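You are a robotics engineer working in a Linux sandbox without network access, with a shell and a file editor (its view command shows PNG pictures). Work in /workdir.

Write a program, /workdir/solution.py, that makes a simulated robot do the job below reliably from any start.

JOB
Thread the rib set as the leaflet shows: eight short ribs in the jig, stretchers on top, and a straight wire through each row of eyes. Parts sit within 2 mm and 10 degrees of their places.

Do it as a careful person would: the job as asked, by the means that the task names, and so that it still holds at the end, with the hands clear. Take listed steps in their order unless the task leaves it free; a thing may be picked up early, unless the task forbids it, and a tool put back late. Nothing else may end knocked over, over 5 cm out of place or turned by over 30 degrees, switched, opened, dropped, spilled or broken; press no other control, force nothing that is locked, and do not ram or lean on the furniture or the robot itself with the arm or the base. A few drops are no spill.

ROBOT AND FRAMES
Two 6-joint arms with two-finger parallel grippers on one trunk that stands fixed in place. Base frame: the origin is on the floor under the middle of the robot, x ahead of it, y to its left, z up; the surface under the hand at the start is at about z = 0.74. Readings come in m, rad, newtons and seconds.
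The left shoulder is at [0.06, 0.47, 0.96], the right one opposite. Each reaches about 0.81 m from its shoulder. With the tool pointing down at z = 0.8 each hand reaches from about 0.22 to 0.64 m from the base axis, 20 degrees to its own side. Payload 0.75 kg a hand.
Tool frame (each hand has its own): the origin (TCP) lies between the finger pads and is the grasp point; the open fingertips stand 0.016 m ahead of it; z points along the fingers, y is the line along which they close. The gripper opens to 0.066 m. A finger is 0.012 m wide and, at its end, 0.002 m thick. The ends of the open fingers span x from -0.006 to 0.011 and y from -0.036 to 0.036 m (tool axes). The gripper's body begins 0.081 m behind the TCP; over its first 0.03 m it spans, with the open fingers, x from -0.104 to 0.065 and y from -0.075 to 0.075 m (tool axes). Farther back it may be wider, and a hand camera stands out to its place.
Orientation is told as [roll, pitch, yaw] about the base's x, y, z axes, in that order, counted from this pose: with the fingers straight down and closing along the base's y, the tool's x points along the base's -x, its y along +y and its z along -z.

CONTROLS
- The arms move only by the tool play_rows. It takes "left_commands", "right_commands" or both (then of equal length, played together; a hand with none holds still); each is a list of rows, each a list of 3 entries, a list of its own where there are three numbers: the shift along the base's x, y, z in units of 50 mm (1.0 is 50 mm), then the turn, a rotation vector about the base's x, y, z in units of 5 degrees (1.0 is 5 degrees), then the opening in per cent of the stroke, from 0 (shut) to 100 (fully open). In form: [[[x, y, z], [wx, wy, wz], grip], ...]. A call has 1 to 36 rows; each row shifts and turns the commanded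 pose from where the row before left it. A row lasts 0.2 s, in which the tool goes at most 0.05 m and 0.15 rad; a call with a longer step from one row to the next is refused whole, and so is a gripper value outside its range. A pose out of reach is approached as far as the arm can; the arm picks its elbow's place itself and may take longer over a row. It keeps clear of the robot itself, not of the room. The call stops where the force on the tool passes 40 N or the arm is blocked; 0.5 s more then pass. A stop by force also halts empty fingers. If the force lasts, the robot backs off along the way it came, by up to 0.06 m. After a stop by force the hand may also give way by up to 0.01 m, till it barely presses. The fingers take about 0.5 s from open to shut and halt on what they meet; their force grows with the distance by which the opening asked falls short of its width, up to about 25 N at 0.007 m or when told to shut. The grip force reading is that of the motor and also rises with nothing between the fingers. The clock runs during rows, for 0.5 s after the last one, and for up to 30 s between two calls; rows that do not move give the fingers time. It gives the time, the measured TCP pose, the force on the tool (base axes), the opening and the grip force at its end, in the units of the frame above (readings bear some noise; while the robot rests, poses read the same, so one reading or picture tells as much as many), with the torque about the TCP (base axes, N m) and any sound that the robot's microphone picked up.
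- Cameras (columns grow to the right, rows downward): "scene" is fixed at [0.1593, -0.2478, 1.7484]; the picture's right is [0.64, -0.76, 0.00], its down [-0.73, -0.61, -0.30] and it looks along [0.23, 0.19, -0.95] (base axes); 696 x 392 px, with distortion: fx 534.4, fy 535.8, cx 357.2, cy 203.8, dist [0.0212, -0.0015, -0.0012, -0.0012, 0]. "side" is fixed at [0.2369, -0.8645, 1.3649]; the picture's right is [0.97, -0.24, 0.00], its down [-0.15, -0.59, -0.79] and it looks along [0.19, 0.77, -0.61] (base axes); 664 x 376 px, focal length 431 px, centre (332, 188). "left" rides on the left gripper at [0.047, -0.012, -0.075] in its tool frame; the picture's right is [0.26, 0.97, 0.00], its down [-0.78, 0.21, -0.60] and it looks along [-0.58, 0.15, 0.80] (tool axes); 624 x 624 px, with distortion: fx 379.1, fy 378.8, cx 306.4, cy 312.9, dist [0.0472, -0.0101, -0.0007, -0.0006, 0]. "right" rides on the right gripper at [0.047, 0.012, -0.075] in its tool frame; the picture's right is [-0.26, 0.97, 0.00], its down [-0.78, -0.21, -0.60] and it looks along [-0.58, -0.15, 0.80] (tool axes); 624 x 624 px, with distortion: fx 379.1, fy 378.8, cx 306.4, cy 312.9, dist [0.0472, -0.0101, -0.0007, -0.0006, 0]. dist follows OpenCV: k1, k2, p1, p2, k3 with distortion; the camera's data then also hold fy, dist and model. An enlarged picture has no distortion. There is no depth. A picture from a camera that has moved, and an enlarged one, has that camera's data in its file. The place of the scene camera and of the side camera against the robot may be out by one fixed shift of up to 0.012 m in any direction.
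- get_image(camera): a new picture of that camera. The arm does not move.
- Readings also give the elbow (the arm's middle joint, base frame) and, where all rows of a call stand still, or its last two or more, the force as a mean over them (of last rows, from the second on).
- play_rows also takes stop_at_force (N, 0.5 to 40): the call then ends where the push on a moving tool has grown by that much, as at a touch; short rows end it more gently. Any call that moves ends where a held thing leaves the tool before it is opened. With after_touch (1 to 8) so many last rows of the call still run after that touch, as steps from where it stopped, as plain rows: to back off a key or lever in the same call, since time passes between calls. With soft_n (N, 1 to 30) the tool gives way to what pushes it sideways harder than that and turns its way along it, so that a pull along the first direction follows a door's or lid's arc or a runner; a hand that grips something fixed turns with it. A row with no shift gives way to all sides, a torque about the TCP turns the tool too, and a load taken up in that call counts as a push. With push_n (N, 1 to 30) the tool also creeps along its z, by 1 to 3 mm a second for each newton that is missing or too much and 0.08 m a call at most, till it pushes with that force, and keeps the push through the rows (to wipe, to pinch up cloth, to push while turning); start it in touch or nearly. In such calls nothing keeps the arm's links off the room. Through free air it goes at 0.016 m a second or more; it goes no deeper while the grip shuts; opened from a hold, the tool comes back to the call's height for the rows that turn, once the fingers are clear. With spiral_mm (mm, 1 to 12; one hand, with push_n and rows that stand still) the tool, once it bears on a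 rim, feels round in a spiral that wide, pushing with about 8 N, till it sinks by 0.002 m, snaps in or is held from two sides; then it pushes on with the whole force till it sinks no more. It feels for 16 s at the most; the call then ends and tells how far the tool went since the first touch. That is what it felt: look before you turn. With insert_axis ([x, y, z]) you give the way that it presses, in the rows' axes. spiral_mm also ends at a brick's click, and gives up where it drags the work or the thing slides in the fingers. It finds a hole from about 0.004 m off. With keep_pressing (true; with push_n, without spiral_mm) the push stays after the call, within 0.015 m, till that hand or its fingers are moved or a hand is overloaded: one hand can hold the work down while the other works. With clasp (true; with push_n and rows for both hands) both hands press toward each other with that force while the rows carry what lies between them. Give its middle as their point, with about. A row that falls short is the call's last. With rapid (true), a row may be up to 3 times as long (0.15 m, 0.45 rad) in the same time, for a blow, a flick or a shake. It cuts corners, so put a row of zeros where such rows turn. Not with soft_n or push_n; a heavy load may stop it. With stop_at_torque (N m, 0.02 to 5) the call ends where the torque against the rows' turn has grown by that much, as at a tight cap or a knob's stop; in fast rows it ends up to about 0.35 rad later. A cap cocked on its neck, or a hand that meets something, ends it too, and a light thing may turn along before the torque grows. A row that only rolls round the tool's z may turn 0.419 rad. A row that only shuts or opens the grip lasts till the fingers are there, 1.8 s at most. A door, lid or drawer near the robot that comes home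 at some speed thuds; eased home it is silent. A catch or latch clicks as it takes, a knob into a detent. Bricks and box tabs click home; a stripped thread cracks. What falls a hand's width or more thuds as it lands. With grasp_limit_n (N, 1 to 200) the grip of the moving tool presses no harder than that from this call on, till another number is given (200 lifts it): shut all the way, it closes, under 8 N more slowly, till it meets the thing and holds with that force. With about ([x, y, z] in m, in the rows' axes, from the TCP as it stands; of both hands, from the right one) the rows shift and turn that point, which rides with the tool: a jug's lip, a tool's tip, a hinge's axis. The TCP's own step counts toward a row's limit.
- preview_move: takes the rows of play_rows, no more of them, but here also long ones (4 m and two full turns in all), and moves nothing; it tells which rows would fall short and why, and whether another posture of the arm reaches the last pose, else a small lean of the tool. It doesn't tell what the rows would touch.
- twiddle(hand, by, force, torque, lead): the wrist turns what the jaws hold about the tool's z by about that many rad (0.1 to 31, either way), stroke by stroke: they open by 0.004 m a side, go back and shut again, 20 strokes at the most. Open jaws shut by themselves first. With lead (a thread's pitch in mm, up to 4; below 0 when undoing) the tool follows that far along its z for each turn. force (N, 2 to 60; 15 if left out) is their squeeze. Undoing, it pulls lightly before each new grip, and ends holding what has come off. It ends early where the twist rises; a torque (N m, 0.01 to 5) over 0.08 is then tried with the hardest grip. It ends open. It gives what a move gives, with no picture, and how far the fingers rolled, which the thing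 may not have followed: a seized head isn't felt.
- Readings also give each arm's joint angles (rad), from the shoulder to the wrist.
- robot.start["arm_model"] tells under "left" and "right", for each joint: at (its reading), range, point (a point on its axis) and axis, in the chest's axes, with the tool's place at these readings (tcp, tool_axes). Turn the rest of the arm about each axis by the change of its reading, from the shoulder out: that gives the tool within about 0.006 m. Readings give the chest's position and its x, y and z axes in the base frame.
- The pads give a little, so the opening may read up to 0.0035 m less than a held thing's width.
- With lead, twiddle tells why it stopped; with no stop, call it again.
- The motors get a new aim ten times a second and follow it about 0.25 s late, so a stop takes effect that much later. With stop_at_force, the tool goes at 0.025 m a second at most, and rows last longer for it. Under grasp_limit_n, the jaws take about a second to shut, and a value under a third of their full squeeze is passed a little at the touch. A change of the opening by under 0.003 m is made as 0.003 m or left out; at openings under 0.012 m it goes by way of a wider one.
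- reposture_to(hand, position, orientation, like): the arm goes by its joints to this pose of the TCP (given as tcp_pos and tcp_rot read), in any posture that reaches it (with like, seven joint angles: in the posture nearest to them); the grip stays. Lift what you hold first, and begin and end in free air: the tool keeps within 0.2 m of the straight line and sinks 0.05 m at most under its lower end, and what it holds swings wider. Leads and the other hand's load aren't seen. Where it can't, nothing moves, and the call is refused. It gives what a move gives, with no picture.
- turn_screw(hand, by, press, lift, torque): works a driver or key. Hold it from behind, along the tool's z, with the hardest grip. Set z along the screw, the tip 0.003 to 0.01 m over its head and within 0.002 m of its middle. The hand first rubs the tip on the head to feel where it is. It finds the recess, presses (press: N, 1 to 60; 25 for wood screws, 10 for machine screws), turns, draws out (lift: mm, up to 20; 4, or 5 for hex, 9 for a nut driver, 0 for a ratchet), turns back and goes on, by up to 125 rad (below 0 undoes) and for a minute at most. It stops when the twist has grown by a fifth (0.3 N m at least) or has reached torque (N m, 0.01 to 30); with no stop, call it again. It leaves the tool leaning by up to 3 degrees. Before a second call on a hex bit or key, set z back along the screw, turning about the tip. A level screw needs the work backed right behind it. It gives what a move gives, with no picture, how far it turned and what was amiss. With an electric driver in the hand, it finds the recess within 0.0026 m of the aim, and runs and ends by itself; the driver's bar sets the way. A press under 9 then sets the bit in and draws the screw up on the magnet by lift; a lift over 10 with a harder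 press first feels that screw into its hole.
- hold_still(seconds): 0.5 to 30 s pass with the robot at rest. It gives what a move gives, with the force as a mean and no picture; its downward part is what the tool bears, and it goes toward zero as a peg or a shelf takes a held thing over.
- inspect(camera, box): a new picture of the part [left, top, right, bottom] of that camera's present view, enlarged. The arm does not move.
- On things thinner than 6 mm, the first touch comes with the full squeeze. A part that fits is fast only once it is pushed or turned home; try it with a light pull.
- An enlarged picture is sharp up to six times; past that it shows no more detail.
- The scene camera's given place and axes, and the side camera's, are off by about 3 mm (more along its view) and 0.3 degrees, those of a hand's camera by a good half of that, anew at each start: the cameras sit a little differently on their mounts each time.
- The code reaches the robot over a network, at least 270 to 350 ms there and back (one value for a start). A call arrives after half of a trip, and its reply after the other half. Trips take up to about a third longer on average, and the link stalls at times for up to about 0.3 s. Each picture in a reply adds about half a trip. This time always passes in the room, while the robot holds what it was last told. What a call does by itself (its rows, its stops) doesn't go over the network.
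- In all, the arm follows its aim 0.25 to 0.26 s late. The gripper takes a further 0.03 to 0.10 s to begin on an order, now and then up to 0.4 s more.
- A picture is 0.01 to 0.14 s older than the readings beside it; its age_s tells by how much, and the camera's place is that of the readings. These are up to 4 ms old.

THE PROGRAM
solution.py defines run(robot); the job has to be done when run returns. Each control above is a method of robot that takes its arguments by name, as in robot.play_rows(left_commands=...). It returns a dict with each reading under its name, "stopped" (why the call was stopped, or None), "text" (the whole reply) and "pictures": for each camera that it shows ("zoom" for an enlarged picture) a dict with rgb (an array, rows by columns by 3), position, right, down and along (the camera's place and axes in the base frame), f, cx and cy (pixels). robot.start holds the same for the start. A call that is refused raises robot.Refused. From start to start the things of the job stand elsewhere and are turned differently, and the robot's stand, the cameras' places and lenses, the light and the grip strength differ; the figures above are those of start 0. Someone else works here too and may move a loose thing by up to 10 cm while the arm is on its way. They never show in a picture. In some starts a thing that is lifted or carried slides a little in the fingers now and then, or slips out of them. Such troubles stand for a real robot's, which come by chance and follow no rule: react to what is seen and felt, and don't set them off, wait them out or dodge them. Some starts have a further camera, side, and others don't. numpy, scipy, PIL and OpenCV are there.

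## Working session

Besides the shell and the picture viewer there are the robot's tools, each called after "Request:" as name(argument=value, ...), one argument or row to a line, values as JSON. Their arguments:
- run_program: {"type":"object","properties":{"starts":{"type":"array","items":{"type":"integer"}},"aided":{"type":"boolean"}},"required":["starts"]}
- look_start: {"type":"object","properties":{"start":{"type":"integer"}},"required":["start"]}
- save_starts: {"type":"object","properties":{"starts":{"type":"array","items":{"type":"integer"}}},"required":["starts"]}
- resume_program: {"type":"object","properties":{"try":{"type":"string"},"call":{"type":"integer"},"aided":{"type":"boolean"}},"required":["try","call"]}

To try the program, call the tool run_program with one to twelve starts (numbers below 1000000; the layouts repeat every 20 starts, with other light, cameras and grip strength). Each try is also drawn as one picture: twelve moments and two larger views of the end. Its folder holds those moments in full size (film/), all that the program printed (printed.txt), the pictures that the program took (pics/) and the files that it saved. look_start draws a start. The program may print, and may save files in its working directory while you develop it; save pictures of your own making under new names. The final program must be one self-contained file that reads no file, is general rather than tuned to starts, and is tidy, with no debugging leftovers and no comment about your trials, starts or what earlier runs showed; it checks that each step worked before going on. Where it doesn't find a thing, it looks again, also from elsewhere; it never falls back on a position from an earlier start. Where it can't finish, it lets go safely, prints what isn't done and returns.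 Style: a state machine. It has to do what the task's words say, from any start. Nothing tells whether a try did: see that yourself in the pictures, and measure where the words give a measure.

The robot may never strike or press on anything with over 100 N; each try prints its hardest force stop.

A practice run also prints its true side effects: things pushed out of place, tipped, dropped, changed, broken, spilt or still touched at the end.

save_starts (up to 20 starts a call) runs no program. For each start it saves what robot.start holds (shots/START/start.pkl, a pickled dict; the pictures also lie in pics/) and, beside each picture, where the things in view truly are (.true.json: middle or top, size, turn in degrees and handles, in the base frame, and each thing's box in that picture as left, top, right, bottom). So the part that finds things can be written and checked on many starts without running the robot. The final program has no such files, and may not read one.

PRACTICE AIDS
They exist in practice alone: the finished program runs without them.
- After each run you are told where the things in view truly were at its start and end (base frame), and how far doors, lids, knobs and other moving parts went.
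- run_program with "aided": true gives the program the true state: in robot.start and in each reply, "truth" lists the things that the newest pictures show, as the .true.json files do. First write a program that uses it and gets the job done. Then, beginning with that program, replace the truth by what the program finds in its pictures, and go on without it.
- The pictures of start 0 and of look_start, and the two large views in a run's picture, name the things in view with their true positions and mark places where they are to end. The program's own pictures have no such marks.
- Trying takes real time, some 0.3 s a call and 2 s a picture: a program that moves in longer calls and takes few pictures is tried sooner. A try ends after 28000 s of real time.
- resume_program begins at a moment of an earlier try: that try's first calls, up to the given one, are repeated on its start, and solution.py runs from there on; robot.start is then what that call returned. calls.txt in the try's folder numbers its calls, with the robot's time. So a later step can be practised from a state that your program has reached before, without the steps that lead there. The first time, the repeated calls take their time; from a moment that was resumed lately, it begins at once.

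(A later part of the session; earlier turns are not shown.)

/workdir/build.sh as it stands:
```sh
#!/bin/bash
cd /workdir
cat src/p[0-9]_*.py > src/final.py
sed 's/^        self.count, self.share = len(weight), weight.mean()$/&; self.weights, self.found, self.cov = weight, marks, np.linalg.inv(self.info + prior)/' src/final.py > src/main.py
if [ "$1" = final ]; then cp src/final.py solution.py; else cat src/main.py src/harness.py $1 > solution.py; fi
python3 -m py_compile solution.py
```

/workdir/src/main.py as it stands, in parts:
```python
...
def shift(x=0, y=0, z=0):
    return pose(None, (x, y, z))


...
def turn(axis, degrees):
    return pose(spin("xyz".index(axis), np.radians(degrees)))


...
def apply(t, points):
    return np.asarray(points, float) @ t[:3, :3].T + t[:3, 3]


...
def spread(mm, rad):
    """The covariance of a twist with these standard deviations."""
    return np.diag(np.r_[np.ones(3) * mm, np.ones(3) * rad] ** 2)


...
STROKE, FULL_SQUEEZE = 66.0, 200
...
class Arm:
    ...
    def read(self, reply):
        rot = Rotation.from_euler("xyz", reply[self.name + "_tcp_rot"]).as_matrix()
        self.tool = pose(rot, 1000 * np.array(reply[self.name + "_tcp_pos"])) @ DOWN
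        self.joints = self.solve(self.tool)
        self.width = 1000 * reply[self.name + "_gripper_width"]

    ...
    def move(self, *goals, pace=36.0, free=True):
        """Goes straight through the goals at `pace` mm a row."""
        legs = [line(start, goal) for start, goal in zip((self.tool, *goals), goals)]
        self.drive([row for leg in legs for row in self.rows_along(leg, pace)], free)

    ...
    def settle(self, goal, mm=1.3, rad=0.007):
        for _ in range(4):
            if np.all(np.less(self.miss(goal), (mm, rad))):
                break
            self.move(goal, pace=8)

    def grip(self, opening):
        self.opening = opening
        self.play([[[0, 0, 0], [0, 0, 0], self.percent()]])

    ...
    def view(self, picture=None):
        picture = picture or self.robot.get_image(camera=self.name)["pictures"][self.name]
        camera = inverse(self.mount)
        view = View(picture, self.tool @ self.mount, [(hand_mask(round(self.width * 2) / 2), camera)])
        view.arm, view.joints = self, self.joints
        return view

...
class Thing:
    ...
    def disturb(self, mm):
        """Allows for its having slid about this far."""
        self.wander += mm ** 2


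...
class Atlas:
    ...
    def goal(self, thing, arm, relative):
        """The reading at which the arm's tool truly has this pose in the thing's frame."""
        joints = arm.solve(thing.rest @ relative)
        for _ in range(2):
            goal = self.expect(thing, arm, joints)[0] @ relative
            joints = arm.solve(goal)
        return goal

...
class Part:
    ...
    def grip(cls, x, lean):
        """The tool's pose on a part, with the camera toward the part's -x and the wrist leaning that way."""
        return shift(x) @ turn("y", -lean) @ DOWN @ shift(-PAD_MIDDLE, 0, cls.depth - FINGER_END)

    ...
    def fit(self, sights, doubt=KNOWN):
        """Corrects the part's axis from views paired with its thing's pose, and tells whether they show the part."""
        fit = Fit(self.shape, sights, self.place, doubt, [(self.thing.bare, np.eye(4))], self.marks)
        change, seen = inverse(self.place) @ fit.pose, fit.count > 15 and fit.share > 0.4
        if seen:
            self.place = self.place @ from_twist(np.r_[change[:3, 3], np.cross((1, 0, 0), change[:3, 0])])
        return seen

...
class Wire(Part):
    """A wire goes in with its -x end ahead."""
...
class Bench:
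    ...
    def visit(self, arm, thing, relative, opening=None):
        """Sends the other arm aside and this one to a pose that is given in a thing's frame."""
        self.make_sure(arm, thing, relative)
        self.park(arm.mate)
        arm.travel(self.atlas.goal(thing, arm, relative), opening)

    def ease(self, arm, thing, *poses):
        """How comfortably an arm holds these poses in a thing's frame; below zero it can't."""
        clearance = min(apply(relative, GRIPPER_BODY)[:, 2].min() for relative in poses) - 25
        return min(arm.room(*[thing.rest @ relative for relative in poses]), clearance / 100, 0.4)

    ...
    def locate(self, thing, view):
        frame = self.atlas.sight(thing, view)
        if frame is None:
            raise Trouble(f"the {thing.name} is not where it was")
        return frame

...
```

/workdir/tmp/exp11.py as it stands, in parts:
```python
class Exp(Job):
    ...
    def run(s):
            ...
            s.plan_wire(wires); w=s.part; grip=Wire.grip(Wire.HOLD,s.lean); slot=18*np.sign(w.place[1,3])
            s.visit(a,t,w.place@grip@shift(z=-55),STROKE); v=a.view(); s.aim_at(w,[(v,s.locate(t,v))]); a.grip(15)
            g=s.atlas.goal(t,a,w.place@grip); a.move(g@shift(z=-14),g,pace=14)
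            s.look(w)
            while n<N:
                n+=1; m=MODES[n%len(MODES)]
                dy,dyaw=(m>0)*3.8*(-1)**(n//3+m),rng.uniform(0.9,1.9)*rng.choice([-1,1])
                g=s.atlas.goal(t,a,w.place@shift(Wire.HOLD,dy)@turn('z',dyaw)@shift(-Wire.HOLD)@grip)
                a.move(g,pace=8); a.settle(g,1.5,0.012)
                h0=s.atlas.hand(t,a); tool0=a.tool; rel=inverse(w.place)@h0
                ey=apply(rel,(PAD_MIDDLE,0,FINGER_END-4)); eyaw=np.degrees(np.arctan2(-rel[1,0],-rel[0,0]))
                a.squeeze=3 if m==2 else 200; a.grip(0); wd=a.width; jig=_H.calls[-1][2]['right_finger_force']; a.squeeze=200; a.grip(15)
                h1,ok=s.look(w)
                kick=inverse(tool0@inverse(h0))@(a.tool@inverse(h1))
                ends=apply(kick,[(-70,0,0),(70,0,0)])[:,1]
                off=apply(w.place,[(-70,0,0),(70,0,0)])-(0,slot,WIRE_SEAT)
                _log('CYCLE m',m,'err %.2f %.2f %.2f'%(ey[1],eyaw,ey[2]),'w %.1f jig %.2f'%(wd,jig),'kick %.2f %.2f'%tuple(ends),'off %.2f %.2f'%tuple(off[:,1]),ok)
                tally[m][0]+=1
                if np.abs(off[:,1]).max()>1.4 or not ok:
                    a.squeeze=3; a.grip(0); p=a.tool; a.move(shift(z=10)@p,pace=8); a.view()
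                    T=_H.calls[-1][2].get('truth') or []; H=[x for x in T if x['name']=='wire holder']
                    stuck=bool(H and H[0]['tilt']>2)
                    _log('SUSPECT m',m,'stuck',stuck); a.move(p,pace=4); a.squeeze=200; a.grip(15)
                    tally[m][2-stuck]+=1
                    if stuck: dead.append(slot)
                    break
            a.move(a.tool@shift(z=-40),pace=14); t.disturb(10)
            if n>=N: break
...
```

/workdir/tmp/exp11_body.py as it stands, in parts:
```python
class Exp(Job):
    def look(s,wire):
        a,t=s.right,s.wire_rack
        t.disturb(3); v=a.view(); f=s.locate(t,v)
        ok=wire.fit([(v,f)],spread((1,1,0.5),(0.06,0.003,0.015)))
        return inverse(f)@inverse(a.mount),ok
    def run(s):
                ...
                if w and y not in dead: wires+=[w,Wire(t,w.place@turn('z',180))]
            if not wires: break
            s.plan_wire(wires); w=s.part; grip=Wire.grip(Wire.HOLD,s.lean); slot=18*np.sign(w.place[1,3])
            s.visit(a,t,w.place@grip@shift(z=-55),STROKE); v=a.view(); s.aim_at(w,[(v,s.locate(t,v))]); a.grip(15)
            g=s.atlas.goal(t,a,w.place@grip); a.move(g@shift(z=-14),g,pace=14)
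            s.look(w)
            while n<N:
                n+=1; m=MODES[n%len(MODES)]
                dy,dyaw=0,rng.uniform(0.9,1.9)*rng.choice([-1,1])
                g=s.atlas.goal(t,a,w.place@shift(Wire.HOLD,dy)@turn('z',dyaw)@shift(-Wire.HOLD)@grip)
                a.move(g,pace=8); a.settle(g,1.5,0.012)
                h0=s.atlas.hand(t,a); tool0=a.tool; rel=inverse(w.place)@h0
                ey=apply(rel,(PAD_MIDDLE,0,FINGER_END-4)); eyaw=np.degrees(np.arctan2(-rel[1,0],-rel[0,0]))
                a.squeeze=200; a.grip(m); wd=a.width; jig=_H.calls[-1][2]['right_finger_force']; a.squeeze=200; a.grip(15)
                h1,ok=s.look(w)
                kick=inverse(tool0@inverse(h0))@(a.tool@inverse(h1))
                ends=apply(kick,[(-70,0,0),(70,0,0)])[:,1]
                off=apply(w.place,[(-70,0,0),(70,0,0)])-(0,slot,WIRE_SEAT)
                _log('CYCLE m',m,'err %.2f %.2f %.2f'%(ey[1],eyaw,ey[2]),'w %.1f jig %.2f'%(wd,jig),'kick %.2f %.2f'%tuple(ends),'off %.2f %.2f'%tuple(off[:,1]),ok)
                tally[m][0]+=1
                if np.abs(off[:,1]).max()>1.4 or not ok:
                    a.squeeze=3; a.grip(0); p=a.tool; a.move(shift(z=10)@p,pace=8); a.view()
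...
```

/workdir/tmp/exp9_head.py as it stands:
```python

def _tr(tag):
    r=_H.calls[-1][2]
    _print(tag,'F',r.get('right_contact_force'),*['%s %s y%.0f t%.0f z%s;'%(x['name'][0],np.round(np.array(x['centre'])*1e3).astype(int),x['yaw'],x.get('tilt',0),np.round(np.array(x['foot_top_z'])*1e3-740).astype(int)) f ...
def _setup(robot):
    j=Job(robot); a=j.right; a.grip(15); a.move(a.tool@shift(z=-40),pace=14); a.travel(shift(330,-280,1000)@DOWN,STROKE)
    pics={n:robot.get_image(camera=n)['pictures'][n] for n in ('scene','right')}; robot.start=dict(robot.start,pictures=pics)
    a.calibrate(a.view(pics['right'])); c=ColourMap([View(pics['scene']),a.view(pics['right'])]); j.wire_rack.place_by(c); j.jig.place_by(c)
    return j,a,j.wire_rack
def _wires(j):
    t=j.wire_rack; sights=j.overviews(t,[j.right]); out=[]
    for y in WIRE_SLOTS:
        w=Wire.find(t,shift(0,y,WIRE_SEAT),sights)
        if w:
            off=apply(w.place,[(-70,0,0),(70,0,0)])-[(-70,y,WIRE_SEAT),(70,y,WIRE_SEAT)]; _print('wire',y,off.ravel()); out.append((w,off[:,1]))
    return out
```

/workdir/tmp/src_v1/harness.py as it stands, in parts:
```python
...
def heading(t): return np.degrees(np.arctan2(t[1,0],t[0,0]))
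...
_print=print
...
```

```bash
cd /workdir; python3 tmp/k2.py 033 | cut -c1-150
```

```text
033_start10/l  SUSPECT m 1 stuck False [1.0, 3.87, 0.97, 0.61, 0.0, 33.0, 1.76, 0.38, 0.24, 3.83, 1, 78.0]
033_start10/l 2 SUSPECT m 2 stuck True [2.0, -3.66, -1.4, 0.95, 0.4, 10.8, 3.42, -0.51, -4.87, 0.67, 2, 97.0]
033_start10/l  SUSPECT m 1 stuck False [1.0, -3.14, -1.65, -0.35, 0.0, 32.5, -0.25, 0.04, -0.79, -5.13, 1, 120.0]
033_start10/l  SUSPECT m 1 stuck False [1.0, 4.45, -1.14, -0.08, 0.0, 32.3, 4.08, 4.87, 2.62, -0.11, 1, 171.0]
033_start10/l  175  244.9 TROUBLE the right arm has stopped: stopped in row 1 (right hand): the held thing left the tool; the commanded pose is now th
033_start10/l 2 SUSPECT m 2 stuck True [2.0, -3.29, -1.62, 0.4, 0.2, 14.9, -0.7, -4.96, 2.52, -0.51, 2, 190.0]
033_start13/l 5 SUSPECT m 1 stuck True [1.0, 3.95, -1.25, -0.6, 0.0, 32.9, 2.99, -0.23, 4.12, 2.21, 2, 52.0]
033_start13/l  SUSPECT m 1 stuck False [1.0, -3.65, -1.34, 0.03, 0.0, 33.0, -1.26, -0.45, -0.59, -4.73, 1, 79.0]
033_start13/l  SUSPECT m 2 stuck False [2.0, 3.61, 1.19, -0.72, 0.6, 5.5, 0.74, 0.22, 0.3, 1.82, 1, 98.0]
033_start13/l  SUSPECT m 1 stuck False [1.0, -3.97, -1.58, 0.2, 0.0, 32.7, -0.19, -0.23, -0.17, -4.79, 1, 136.0]
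033_start13/l 7 SUSPECT m 1 stuck True [1.0, 4.58, -1.26, 0.41, 0.0, 32.6, 2.6, -2.24, 4.09, 4.65, 2, 188.0]
033_start2/lo  SUSPECT m 1 stuck False [1.0, 2.97, 1.31, -0.04, 0.0, 32.7, 0.61, -0.02, 0.15, 3.76, 1, 32.0]
033_start2/lo  SUSPECT m 2 stuck False [2.0, -3.34, -1.74, 0.92, 0.6, 5.5, 0.06, 0.13, -0.79, -3.64, 1, 51.0]
033_start2/lo  SUSPECT m 0 stuck False [0.0, -0.17, 0.95, -0.36, 0.0, 33.0, -1.72, -0.91, -0.82, -2.48, 1, 70.0]
033_start2/lo  SUSPECT m 1 stuck False [1.0, -3.27, -1.09, 0.27, 0.0, 32.6, -1.03, -0.19, -0.62, -7.82, 1, 89.0]
033_start2/lo 1 SUSPECT m 2 stuck True [2.0, 4.71, -1.69, -0.16, 0.3, 19.7, 5.52, -3.44, 0.09, -7.78, 2, 108.0]
033_start2/lo  SUSPECT m 1 stuck False [1.0, -4.32, -1.27, 0.22, 0.0, 32.7, -2.81, -0.69, -0.47, -6.16, 1, 143.0]
033_start2/lo  SUSPECT m 1 stuck False [1.0, 3.31, -1.06, 0.14, 0.0, 32.8, 2.96, 4.12, 3.11, -0.17, 1, 218.0]
033_start2/lo  SUSPECT m 2 stuck False [2.0, -3.64, -0.67, 0.23, 0.0, 32.5, 6.73, -4.16, -9.54, -0.26, 1, 237.0]
033_start2/lo  SUSPECT m 0 stuck False [0.0, 0.62, -1.17, 0.62, 0.0, 32.6, 0.01, -0.39, -5.04, -0.42, 1, 256.0]
033_start24/l  SUSPECT m 1 stuck False [1.0, 3.89, 1.49, -0.28, 0.0, 32.7, 1.13, 0.11, -0.12, 4.83, 1, 28.0]
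033_start24/l  SUSPECT m 2 stuck False [2.0, -3.39, 1.76, -1.11, 0.3, 13.0, -4.47, -1.36, -0.81, 4.63, 1, 48.0]
033_start24/l  SUSPECT m 0 stuck False [0.0, -0.13, -1.14, 0.52, 0.0, 30.5, -0.04, -0.18, -0.14, 2.1, 1, 67.0]
033_start24/l  SUSPECT m 1 stuck False [1.0, 3.88, 1.1, -0.07, 0.0, 33.1, 0.89, 0.07, 0.17, 3.19, 1, 324.0]
033_start24/l  SUSPECT m 2 stuck False [2.0, -3.79, -1.5, -0.67, 0.3, 14.5, -0.97, -0.31, -0.75, -2.26, 1, 343.0]
033_start24/l 0 SUSPECT m 0 stuck True [0.0, 0.4, -1.62, -0.42, 0.0, 30.0, 1.67, -0.8, 1.5, -4.12, 2, 362.0]
033_start24/l 3 SUSPECT m 0 stuck True [0.0, 0.29, -1.53, 0.52, 0.0, 30.0, 0.83, -1.45, 2.36, -0.56, 2, 453.0]
033_start3/lo 9 SUSPECT m 1 stuck True [1.0, -4.04, 1.02, -0.85, 0.1, 23.2, -2.35, 1.32, -0.85, 0.48, 2, 113.0]
033_start3/lo  SUSPECT m 1 stuck False [1.0, -3.44, -1.21, -0.72, 0.1, 24.1, -1.19, -0.4, -0.84, -5.07, 1, 205.0]
033_start3/lo  SUSPECT m 1 stuck False [1.0, -2.88, -1.83, -0.91, 0.1, 23.6, 0.09, -0.05, -0.85, -4.41, 1, 297.0]
033_start3/lo 5 SUSPECT m 2 stuck True [2.0, 4.7, -1.27, 0.21, 0.6, 11.2, 1.03, -2.49, 4.6, 0.32, 2, 316.0]
033_start3/lo  320  421.5 TROUBLE the right arm has stopped: stopped in row 1 (right hand): the held thing left the tool; the commanded pose is now th
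033_start3/lo  SUSPECT m 1 stuck False [1.0, -3.65, -1.08, -0.22, 0.1, 24.2, -0.67, -0.03, -0.81, -4.69, 1, 352.0]
033_start3/lo  SUSPECT m 1 stuck False [1.0, -4.14, -1.03, 0.09, 0.1, 23.9, -2.89, -0.91, -0.8, -4.12, 1, 490.0]
033_start3/lo 3 SUSPECT m 0 stuck True [0.0, 0.05, 1.53, -0.51, 0.1, 22.2, 1.72, -1.02, -3.39, 3.21, 2, 552.0]
033_start5/lo  SUSPECT m 1 stuck False [1.0, 3.57, 1.67, 0.57, 0.0, 31.7, 0.99, 0.4, 0.23, 3.95, 1, 29.0]
033_start5/lo 0 SUSPECT m 2 stuck True [2.0, -3.95, -1.07, 0.44, 0.6, 7.5, 1.27, 1.15, -2.99, 0.74, 2, 49.0]
033_start5/lo  SUSPECT m 1 stuck False [1.0, 2.97, 1.63, -0.52, 0.0, 32.0, -0.14, -0.34, 0.42, 3.88, 1, 157.0]
033_start5/lo  SUSPECT m 1 stuck False [1.0, -3.44, -1.3, 0.0, 0.0, 31.7, -1.69, -0.29, -0.43, -4.18, 1, 333.0]
033_start5/lo  SUSPECT m 2 stuck False [2.0, 4.52, 1.8, 0.18, 0.2, 17.7, 0.4, 0.03, 0.37, 2.06, 1, 352.0]
033_start5/lo  SUSPECT m 1 stuck False [1.0, 3.24, 1.6, -0.56, 0.0, 32.6, 0.33, 0.02, 0.09, 4.53, 1, 399.0]
033_start5/lo 2 SUSPECT m 0 stuck True [0.0, 0.44, -1.29, 0.18, 0.0, 30.2, -1.85, -0.87, 2.95, 0.17, 2, 422.0]
033_start6/lo 2 SUSPECT m 1 stuck True [1.0, -3.46, -1.12, -0.46, 0.0, 32.9, 2.39, -2.04, -4.26, -3.05, 2, 114.0]
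033_start6/lo  SUSPECT m 1 stuck False [1.0, -4.05, 1.58, 0.36, 0.0, 33.5, 0.31, 0.26, -7.22, -0.06, 1, 204.0]
033_start6/lo 8 SUSPECT m 1 stuck True [1.0, -3.45, 1.15, -0.49, 0.0, 32.8, -2.93, 1.08, -2.97, -3.77, 2, 268.0]
push 0 0.4 90 5 14
push 0.4 0.8 53 3 7
push 0.8 1.3 25 5 3
push 1.3 2 7 0 2
push 2 3 7 0 1
push 3 9 230 1 2
sg 1 yaw 0 0.7 1 0 1
sg 1 yaw 0.7 1.0 20 0 1
sg 1 yaw 1 1.4 60 2 10
sg 1 yaw 1.4 1.8 62 2 8
sg 1 yaw 1.8 3 13 0 2
sg -1 yaw 0 0.7 2 0 0
sg -1 yaw 0.7 1.0 20 0 0
sg -1 yaw 1 1.4 53 5 2
sg -1 yaw 1.4 1.8 49 1 2
sg -1 yaw 1.8 3 12 0 0
neg 143 ey -3.68 push -3.79 sd 1.60 jig 22.13 9.74 rot [ 0.55 -0.24] w [82 37  2 22] off [-0.41 -0.19]
mid 128 ey 0.01 push 0.05 sd 0.63 jig 28.64 3.7 rot [ 0.57 -0.03] w [128   0   0   0] off [-0.04 -0.02]
pos 140 ey 3.73 push 3.84 sd 1.67 jig 21.54 9.53 rot [ 0.62 -0.01] w [73 41  7 19] off [0.01 0.2 ]
```

```bash
cd /workdir; cat tmp/exp9_head.py > tmp/exp12.py; cat >> tmp/exp12.py <<'E'

def _off(j,w):
    a,t=j.right,j.wire_rack; t.disturb(6); v=a.view(); f=j.locate(t,v)
    w.fit([(v,f)],spread((1,1,0.3),(0.06,0.002,0.015)))
    y=18*np.sign(w.place[1,3]); s=np.sign(w.place[0,0])
    return apply(w.place,[(-70*s,0,0),(70*s,0,0)])[:,1]-y
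def _main(robot):
    j,a,t=_setup(robot); w,off=max(_wires(j),key=lambda o:np.abs(o[1]).max()); way=2*np.abs(off).argmax()-1; d=np.sign(off[np.abs(off).argmax()])
    for X,trials in ((-18,[(2,0),(-2,0),(4,0),(-4,0),(7,0),(-7,0)]),(52,[(0,5),(0,-5),(4,0),(-4,0),(7,0),(-7,0)])):
        g0=max([shift(way*X)@turn('z',r)@Wire.grip(0,l) for r in (0,180) for l in (-15,0)],key=lambda g:j.ease(a,t,w.place@g))
        j.visit(a,t,w.place@g0@shift(z=-45),STROKE); j.locate(t,a.view()); a.grip(15)
        for skew,push in trials:
            rel=w.place@shift(way*X,-d*push)@turn('z',-d*way*skew)@shift(-way*X)@g0
            g=j.atlas.goal(t,a,rel); a.move(g,pace=10); a.settle(g,1.5,0.012)
            a.grip(0); a.grip(15); _print(X,skew,push,_off(j,w),np.round(heading(t.rest)))
        a.move(a.tool@shift(z=-40),pace=14)
    _wires(j)
E
./build.sh tmp/exp12.py
```

```text
(no output)
```

Request:
resume_program(
  try="031_start5",
  call=48,
  aided=true,
)

```text
start 5: the program ran to its end; ended at 178 s after 70 calls; force stops 0; side effects: none; picture: runs/034_start5/film.png
truly, at the start (base frame, m): threading jig middle [0.46, 0.035, 0.756], turned -90.0 degrees; short black rib middle [0.455, 0.377, 0.764], turned -88.0 degrees; short black rib middle [0.456, 0.353, 0.764], turned -88.0 degrees; short black rib middle [0.463, 0.33, 0.764], turned 92.0 degrees; short black rib middle [0.457, 0.305, 0.764], turned -88.0 degrees; short black rib middle [0.458, 0.281, 0.764], turned -88.0 degrees; short black rib middle [0.465, 0.258, 0.764], turned 92.0 degrees; short black rib middle [0.459, 0.233, 0.764], turned -88.0 degrees; short black rib middle [0.46, 0.209, 0.764], turned -88.0 degrees; straight wire middle [0.466, -0.232, 0.759], turned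 -76.0 degrees; straight wire middle [0.431, -0.241, 0.759], turned -76.0 degrees; long rib holder middle [0.461, 0.293, 0.754], turned -88.0 degrees; wire holder middle [0.448, -0.236, 0.75], turned -76.0 degrees
truly, at the end (base frame, m): threading jig middle [0.46, 0.035, 0.756], turned -90.0 degrees; short black rib middle [0.455, 0.377, 0.764], turned -88.0 degrees; short black rib middle [0.456, 0.353, 0.764], turned -88.0 degrees; short black rib middle [0.463, 0.33, 0.764], turned 92.0 degrees; short black rib middle [0.457, 0.305, 0.764], turned -88.0 degrees; short black rib middle [0.458, 0.281, 0.764], turned -88.0 degrees; short black rib middle [0.465, 0.258, 0.764], turned 92.0 degrees; short black rib middle [0.459, 0.233, 0.764], turned -88.0 degrees; short black rib middle [0.46, 0.209, 0.764], turned -88.0 degrees; straight wire middle [0.464, -0.231, 0.758], turned -78.0 degrees; straight wire middle [0.434, -0.239, 0.759], turned -81.0 degrees; wire holder middle [0.451, -0.234, 0.75], turned -81.0 degrees; long rib holder middle [0.461, 0.293, 0.754], turned -88.0 degrees
wire 18.0 [-1.23 -4.32 -0.64 -1.29 -0.07 -0.37]
wire -18.0 [-0.52  0.14 -0.16 -0.53 -0.48 -0.32]
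-18 2 0 [-4.88 -0.14] -80.0
-18 -2 0 [-5.37  0.2 ] -79.0
-18 4 0 [-5.66  0.16] -83.0
-18 -4 0 [-6.05  0.14] -79.0
-18 7 0 [-5.72  0.14] -86.0
-18 -7 0 [-6.18  0.11] -79.0
52 0 5 [-6.85  0.2 ] -80.0
52 0 -5 [-7.5  -0.14] -80.0
52 4 0 [-8.02 -0.48] -84.0
52 -4 0 [-8.42 -0.2 ] -80.0
52 7 0 [-8.65 -0.35] -88.0
52 -7 0 [-9.06 -0.29] -81.0
wire 18.0 [-1.13 -9.   -0.73 -1.4  -0.36 -0.4 ]
wire -18.0 [ 2.75  0.46 -0.24  2.75  0.7  -0.38]
calls 70 time 177.5 real 115
```

```bash
cd /workdir; python3 - <<'E'
s=open('tmp/exp11_body.py').read()
s=s.replace("dy,dyaw=0,rng.uniform(0.9,1.9)*rng.choice([-1,1])","dy,dyaw=0,0")
s=s.replace("a.move(g,pace=8); a.settle(g,1.5,0.012)","a.settle(g,1.5,0.005)")
s=s.replace("a.squeeze=200; a.grip(m);","a.squeeze=3; a.grip(0);")
s=s.replace("t.disturb(3); v=a.view()","t.disturb(1.5); v=a.view()")
open('tmp/exp11.py','w').write(s+"\nNN=220; MODES=[0]\n")
E
./build.sh tmp/exp11.py
```

```text
(no output)
```

Request:
run_program(
  starts=[24,2,6,10,13],
  aided=true,
)

```text
start 24: the program ran to its end; ended at 996 s after 804 calls; force stops 0; side effects: none; picture: runs/035_start24/film.png
truly, at the start (base frame, m): threading jig middle [0.41, -0.065, 0.756], turned -90.0 degrees; short black rib middle [0.407, 0.279, 0.764], turned -90.0 degrees; short black rib middle [0.407, 0.255, 0.764], turned -90.0 degrees; short black rib middle [0.413, 0.231, 0.764], turned 90.0 degrees; short black rib middle [0.407, 0.207, 0.764], turned -90.0 degrees; short black rib middle [0.407, 0.183, 0.764], turned -90.0 degrees; short black rib middle [0.413, 0.159, 0.764], turned 90.0 degrees; short black rib middle [0.407, 0.135, 0.764], turned -90.0 degrees; short black rib middle [0.407, 0.111, 0.764], turned -90.0 degrees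; straight wire middle [0.425, -0.336, 0.759], turned -96.0 degrees; straight wire middle [0.389, -0.332, 0.759], turned -96.0 degrees; long rib holder middle [0.41, 0.195, 0.754], turned -90.0 degrees; wire holder middle [0.407, -0.334, 0.75], turned -96.0 degrees; rib set leaflet middle [0.717, -0.17, 0.873], turned -91.0 degrees
truly, at the end (base frame, m): threading jig middle [0.41, -0.065, 0.756], turned -90.0 degrees; short black rib middle [0.407, 0.279, 0.764], turned -90.0 degrees; short black rib middle [0.407, 0.255, 0.764], turned -90.0 degrees; short black rib middle [0.413, 0.231, 0.764], turned 90.0 degrees; short black rib middle [0.407, 0.207, 0.764], turned -90.0 degrees; short black rib middle [0.407, 0.183, 0.764], turned -90.0 degrees; short black rib middle [0.413, 0.159, 0.764], turned 90.0 degrees; short black rib middle [0.407, 0.135, 0.764], turned -90.0 degrees; short black rib middle [0.407, 0.111, 0.764], turned -90.0 degrees; straight wire middle [0.433, -0.342, 0.759], turned -98.0 degrees; straight wire middle [0.39, -0.331, 0.755], turned -104.0 degrees; wire holder middle [0.416, -0.333, 0.75], turned -98.0 degrees; long rib holder middle [0.41, 0.195, 0.754], turned -90.0 degrees
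{0: [220, 1, 0]}
calls 804 time 996.3 real 1229

start 2: the program ran to its end; ended at 1126 s after 879 calls; force stops 0; side effects: none; picture: runs/035_start2/film.png
truly, at the start (base frame, m): threading jig middle [0.51, 0.035, 0.756], turned -90.0 degrees; short black rib middle [0.506, 0.379, 0.764], turned -90.0 degrees; short black rib middle [0.506, 0.355, 0.764], turned -90.0 degrees; short black rib middle [0.513, 0.331, 0.764], turned 90.0 degrees; short black rib middle [0.506, 0.307, 0.764], turned -90.0 degrees; short black rib middle [0.506, 0.283, 0.764], turned -90.0 degrees; short black rib middle [0.513, 0.259, 0.764], turned 90.0 degrees; short black rib middle [0.507, 0.235, 0.764], turned -90.0 degrees; short black rib middle [0.507, 0.211, 0.764], turned -90.0 degrees; straight wire middle [0.566, -0.255, 0.759], turned -72.0 degrees; straight wire middle [0.532, -0.267, 0.759], turned -72.0 degrees; long rib holder middle [0.51, 0.295, 0.754], turned -90.0 degrees; wire holder middle [0.549, -0.261, 0.75], turned -72.0 degrees
truly, at the end (base frame, m): threading jig middle [0.51, 0.035, 0.756], turned -90.0 degrees; short black rib middle [0.506, 0.379, 0.764], turned -90.0 degrees; short black rib middle [0.506, 0.355, 0.764], turned -90.0 degrees; short black rib middle [0.513, 0.331, 0.764], turned 90.0 degrees; short black rib middle [0.506, 0.307, 0.764], turned -90.0 degrees; short black rib middle [0.506, 0.283, 0.764], turned -90.0 degrees; short black rib middle [0.513, 0.259, 0.764], turned 90.0 degrees; short black rib middle [0.507, 0.235, 0.764], turned -90.0 degrees; short black rib middle [0.507, 0.211, 0.764], turned -90.0 degrees; straight wire middle [0.58, -0.245, 0.759], turned -76.0 degrees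; straight wire middle [0.546, -0.261, 0.759], turned -77.0 degrees; long rib holder middle [0.51, 0.295, 0.754], turned -90.0 degrees; wire holder middle [0.564, -0.257, 0.75], turned -76.0 degrees; red rosette middle [0.535, -0.775, 0.76], turned -90.0 degrees
{0: [220, 0, 0]}
calls 879 time 1126.2 real 1379

start 6: the program ran to its end; ended at 966 s after 807 calls; force stops 0; side effects: none; picture: runs/035_start6/film.png
truly, at the start (base frame, m): threading jig middle [0.46, -0.115, 0.756], turned -90.0 degrees; short black rib middle [0.457, 0.229, 0.764], turned -90.0 degrees; short black rib middle [0.457, 0.205, 0.764], turned -90.0 degrees; short black rib middle [0.463, 0.181, 0.764], turned 90.0 degrees; short black rib middle [0.457, 0.157, 0.764], turned -90.0 degrees; short black rib middle [0.457, 0.133, 0.764], turned -90.0 degrees; short black rib middle [0.463, 0.109, 0.764], turned 90.0 degrees; short black rib middle [0.457, 0.085, 0.764], turned -90.0 degrees; short black rib middle [0.457, 0.061, 0.764], turned -90.0 degrees; straight wire middle [0.457, -0.377, 0.759], turned -92.0 degrees; straight wire middle [0.421, -0.376, 0.759], turned -92.0 degrees; long rib holder middle [0.46, 0.145, 0.754], turned -90.0 degrees; wire holder middle [0.439, -0.377, 0.75], turned -92.0 degrees; rib set leaflet middle [0.78, -0.097, 0.873], turned -92.0 degrees
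truly, at the end (base frame, m): threading jig middle [0.46, -0.115, 0.756], turned -90.0 degrees; short black rib middle [0.457, 0.229, 0.764], turned -90.0 degrees; short black rib middle [0.457, 0.205, 0.764], turned -90.0 degrees; short black rib middle [0.463, 0.181, 0.764], turned 90.0 degrees; short black rib middle [0.457, 0.157, 0.764], turned -90.0 degrees; short black rib middle [0.457, 0.133, 0.764], turned -90.0 degrees; short black rib middle [0.463, 0.109, 0.764], turned 90.0 degrees; short black rib middle [0.457, 0.085, 0.764], turned -90.0 degrees; short black rib middle [0.457, 0.061, 0.764], turned -90.0 degrees; straight wire middle [0.461, -0.378, 0.759], turned -95.0 degrees; straight wire middle [0.426, -0.375, 0.759], turned -95.0 degrees; wire holder middle [0.443, -0.376, 0.75], turned -95.0 degrees; long rib holder middle [0.46, 0.145, 0.754], turned -90.0 degrees
{0: [220, 0, 0]}
calls 807 time 965.8 real 1243

start 10: the program ran to its end; ended at 975 s after 792 calls; force stops 0; side effects: none; picture: runs/035_start10/film.png
truly, at the start (base frame, m): threading jig middle [0.46, -0.015, 0.756], turned -90.0 degrees; short black rib middle [0.456, 0.329, 0.764], turned -90.0 degrees; short black rib middle [0.456, 0.305, 0.764], turned -90.0 degrees; short black rib middle [0.463, 0.281, 0.764], turned 90.0 degrees; short black rib middle [0.456, 0.257, 0.764], turned -90.0 degrees; short black rib middle [0.457, 0.233, 0.764], turned -90.0 degrees; short black rib middle [0.463, 0.209, 0.764], turned 90.0 degrees; short black rib middle [0.457, 0.185, 0.764], turned -90.0 degrees; short black rib middle [0.457, 0.161, 0.764], turned -90.0 degrees; straight wire middle [0.487, -0.334, 0.759], turned -111.0 degrees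; straight wire middle [0.453, -0.321, 0.759], turned -111.0 degrees; long rib holder middle [0.46, 0.245, 0.754], turned -90.0 degrees; wire holder middle [0.47, -0.328, 0.75], turned -111.0 degrees
truly, at the end (base frame, m): threading jig middle [0.46, -0.015, 0.756], turned -90.0 degrees; short black rib middle [0.456, 0.329, 0.764], turned -90.0 degrees; short black rib middle [0.456, 0.305, 0.764], turned -90.0 degrees; short black rib middle [0.463, 0.281, 0.764], turned 90.0 degrees; short black rib middle [0.456, 0.257, 0.764], turned -90.0 degrees; short black rib middle [0.457, 0.233, 0.764], turned -90.0 degrees; short black rib middle [0.463, 0.209, 0.764], turned 90.0 degrees; short black rib middle [0.457, 0.185, 0.764], turned -90.0 degrees; short black rib middle [0.457, 0.161, 0.764], turned -90.0 degrees; straight wire middle [0.5, -0.343, 0.759], turned -117.0 degrees; straight wire middle [0.467, -0.33, 0.759], turned -118.0 degrees; wire holder middle [0.485, -0.334, 0.75], turned -118.0 degrees; long rib holder middle [0.46, 0.245, 0.754], turned -90.0 degrees; red rosette middle [0.485, -0.825, 0.76], turned -90.0 degrees
{0: [220, 1, 0]}
calls 792 time 975.2 real 1262

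start 13: the program ran to its end; ended at 996 s after 838 calls; force stops 0; side effects: none; picture: runs/035_start13/film.png
truly, at the start (base frame, m): threading jig middle [0.41, -0.015, 0.756], turned -90.0 degrees; short black rib middle [0.408, 0.325, 0.764], turned -86.0 degrees; short black rib middle [0.409, 0.301, 0.764], turned -86.0 degrees; short black rib middle [0.417, 0.277, 0.764], turned 94.0 degrees; short black rib middle [0.412, 0.253, 0.764], turned -86.0 degrees; short black rib middle [0.414, 0.229, 0.764], turned -86.0 degrees; short black rib middle [0.422, 0.205, 0.764], turned 94.0 degrees; short black rib middle [0.417, 0.181, 0.764], turned -86.0 degrees; short black rib middle [0.418, 0.157, 0.764], turned -86.0 degrees; straight wire middle [0.426, -0.289, 0.759], turned -80.0 degrees; straight wire middle [0.391, -0.295, 0.759], turned -80.0 degrees; long rib holder middle [0.416, 0.241, 0.754], turned -86.0 degrees; wire holder middle [0.409, -0.292, 0.75], turned -80.0 degrees; rib set leaflet middle [0.731, -0.082, 0.873], turned -96.0 degrees
truly, at the end (base frame, m): threading jig middle [0.41, -0.015, 0.756], turned -90.0 degrees; short black rib middle [0.408, 0.325, 0.764], turned -86.0 degrees; short black rib middle [0.409, 0.301, 0.764], turned -86.0 degrees; short black rib middle [0.417, 0.277, 0.764], turned 94.0 degrees; short black rib middle [0.412, 0.253, 0.764], turned -86.0 degrees; short black rib middle [0.414, 0.229, 0.764], turned -86.0 degrees; short black rib middle [0.422, 0.205, 0.764], turned 94.0 degrees; short black rib middle [0.417, 0.181, 0.764], turned -86.0 degrees; short black rib middle [0.418, 0.157, 0.764], turned -86.0 degrees; straight wire middle [0.448, -0.278, 0.759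], turned -85.0 degrees; straight wire middle [0.412, -0.291, 0.759], turned -85.0 degrees; wire holder middle [0.431, -0.289, 0.75], turned -85.0 degrees; long rib holder middle [0.416, 0.241, 0.754], turned -86.0 degrees; red rosette middle [0.435, -0.825, 0.76], turned -90.0 degrees
{0: [220, 0, 0]}
calls 838 time 995.8 real 1261
```

```bash
cd /workdir; python3 tmp/k2.py 035 2>&1 | cut -c1-150 | head -30
```

```text
035_start10/l 9 SUSPECT m 0 stuck True [0.0, -0.33, -0.01, -0.46, 0.0, 32.2, 0.1, 0.99, 0.25, -1.43, 2, 754.0]
035_start24/l 6 SUSPECT m 0 stuck True [0.0, 0.33, 0.06, 0.51, 0.6, 9.5, -0.42, 0.66, 2.75, -0.02, 2, 286.0]
push 0 0.4 817 1 0
push 0.4 0.8 153 1 0
push 0.8 1.3 57 0 0
push 1.3 2 52 0 0
push 2 3 20 0 0
push 3 9 1 0 0
sg 1 yaw 0 0.7 41 0 0
sg 1 yaw 0.7 1.0 0 0 0
sg 1 yaw 1 1.4 0 0 0
sg 1 yaw 1.4 1.8 0 0 0
sg 1 yaw 1.8 3 0 0 0
sg -1 yaw 0 0.7 48 0 0
sg -1 yaw 0.7 1.0 0 0 0
sg -1 yaw 1 1.4 0 0 0
sg -1 yaw 1.4 1.8 0 0 0
sg -1 yaw 1.8 3 0 0 0
neg 23 ey -1.02 push -0.36 sd 0.44 jig 14.49 6.97 rot [ 0.44 -0.08] w [6 7 2 8] off [-0.31 -0.1 ]
mid 1039 ey 0.02 push -0.00 sd 0.61 jig 14.28 7.39 rot [ 0.12 -0.02] w [262 283 232 262] off [-0.19 -0.15]
pos 34 ey 1.08 push 0.41 sd 0.85 jig 13.99 6.79 rot [0.18 0.05] w [ 5 15  5  9] off [0.07 0.03]
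```

```bash
cd /workdir; ./build.sh final; cmp solution.py src/final.py && wc -l solution.py; awk 'length>120' solution.py | wc -l; grep -n -i -E "truth|pickle|open\(|debug|trial|imwrite" solution.py; python3 -m pyflakes solution.py 2>&1 | head
```

```text
1624 solution.py
0
4:parts; from these fits the program learns how far each arm's readings lie from the truth, and from its own moves how
python3.13: No module named pyflakes
```

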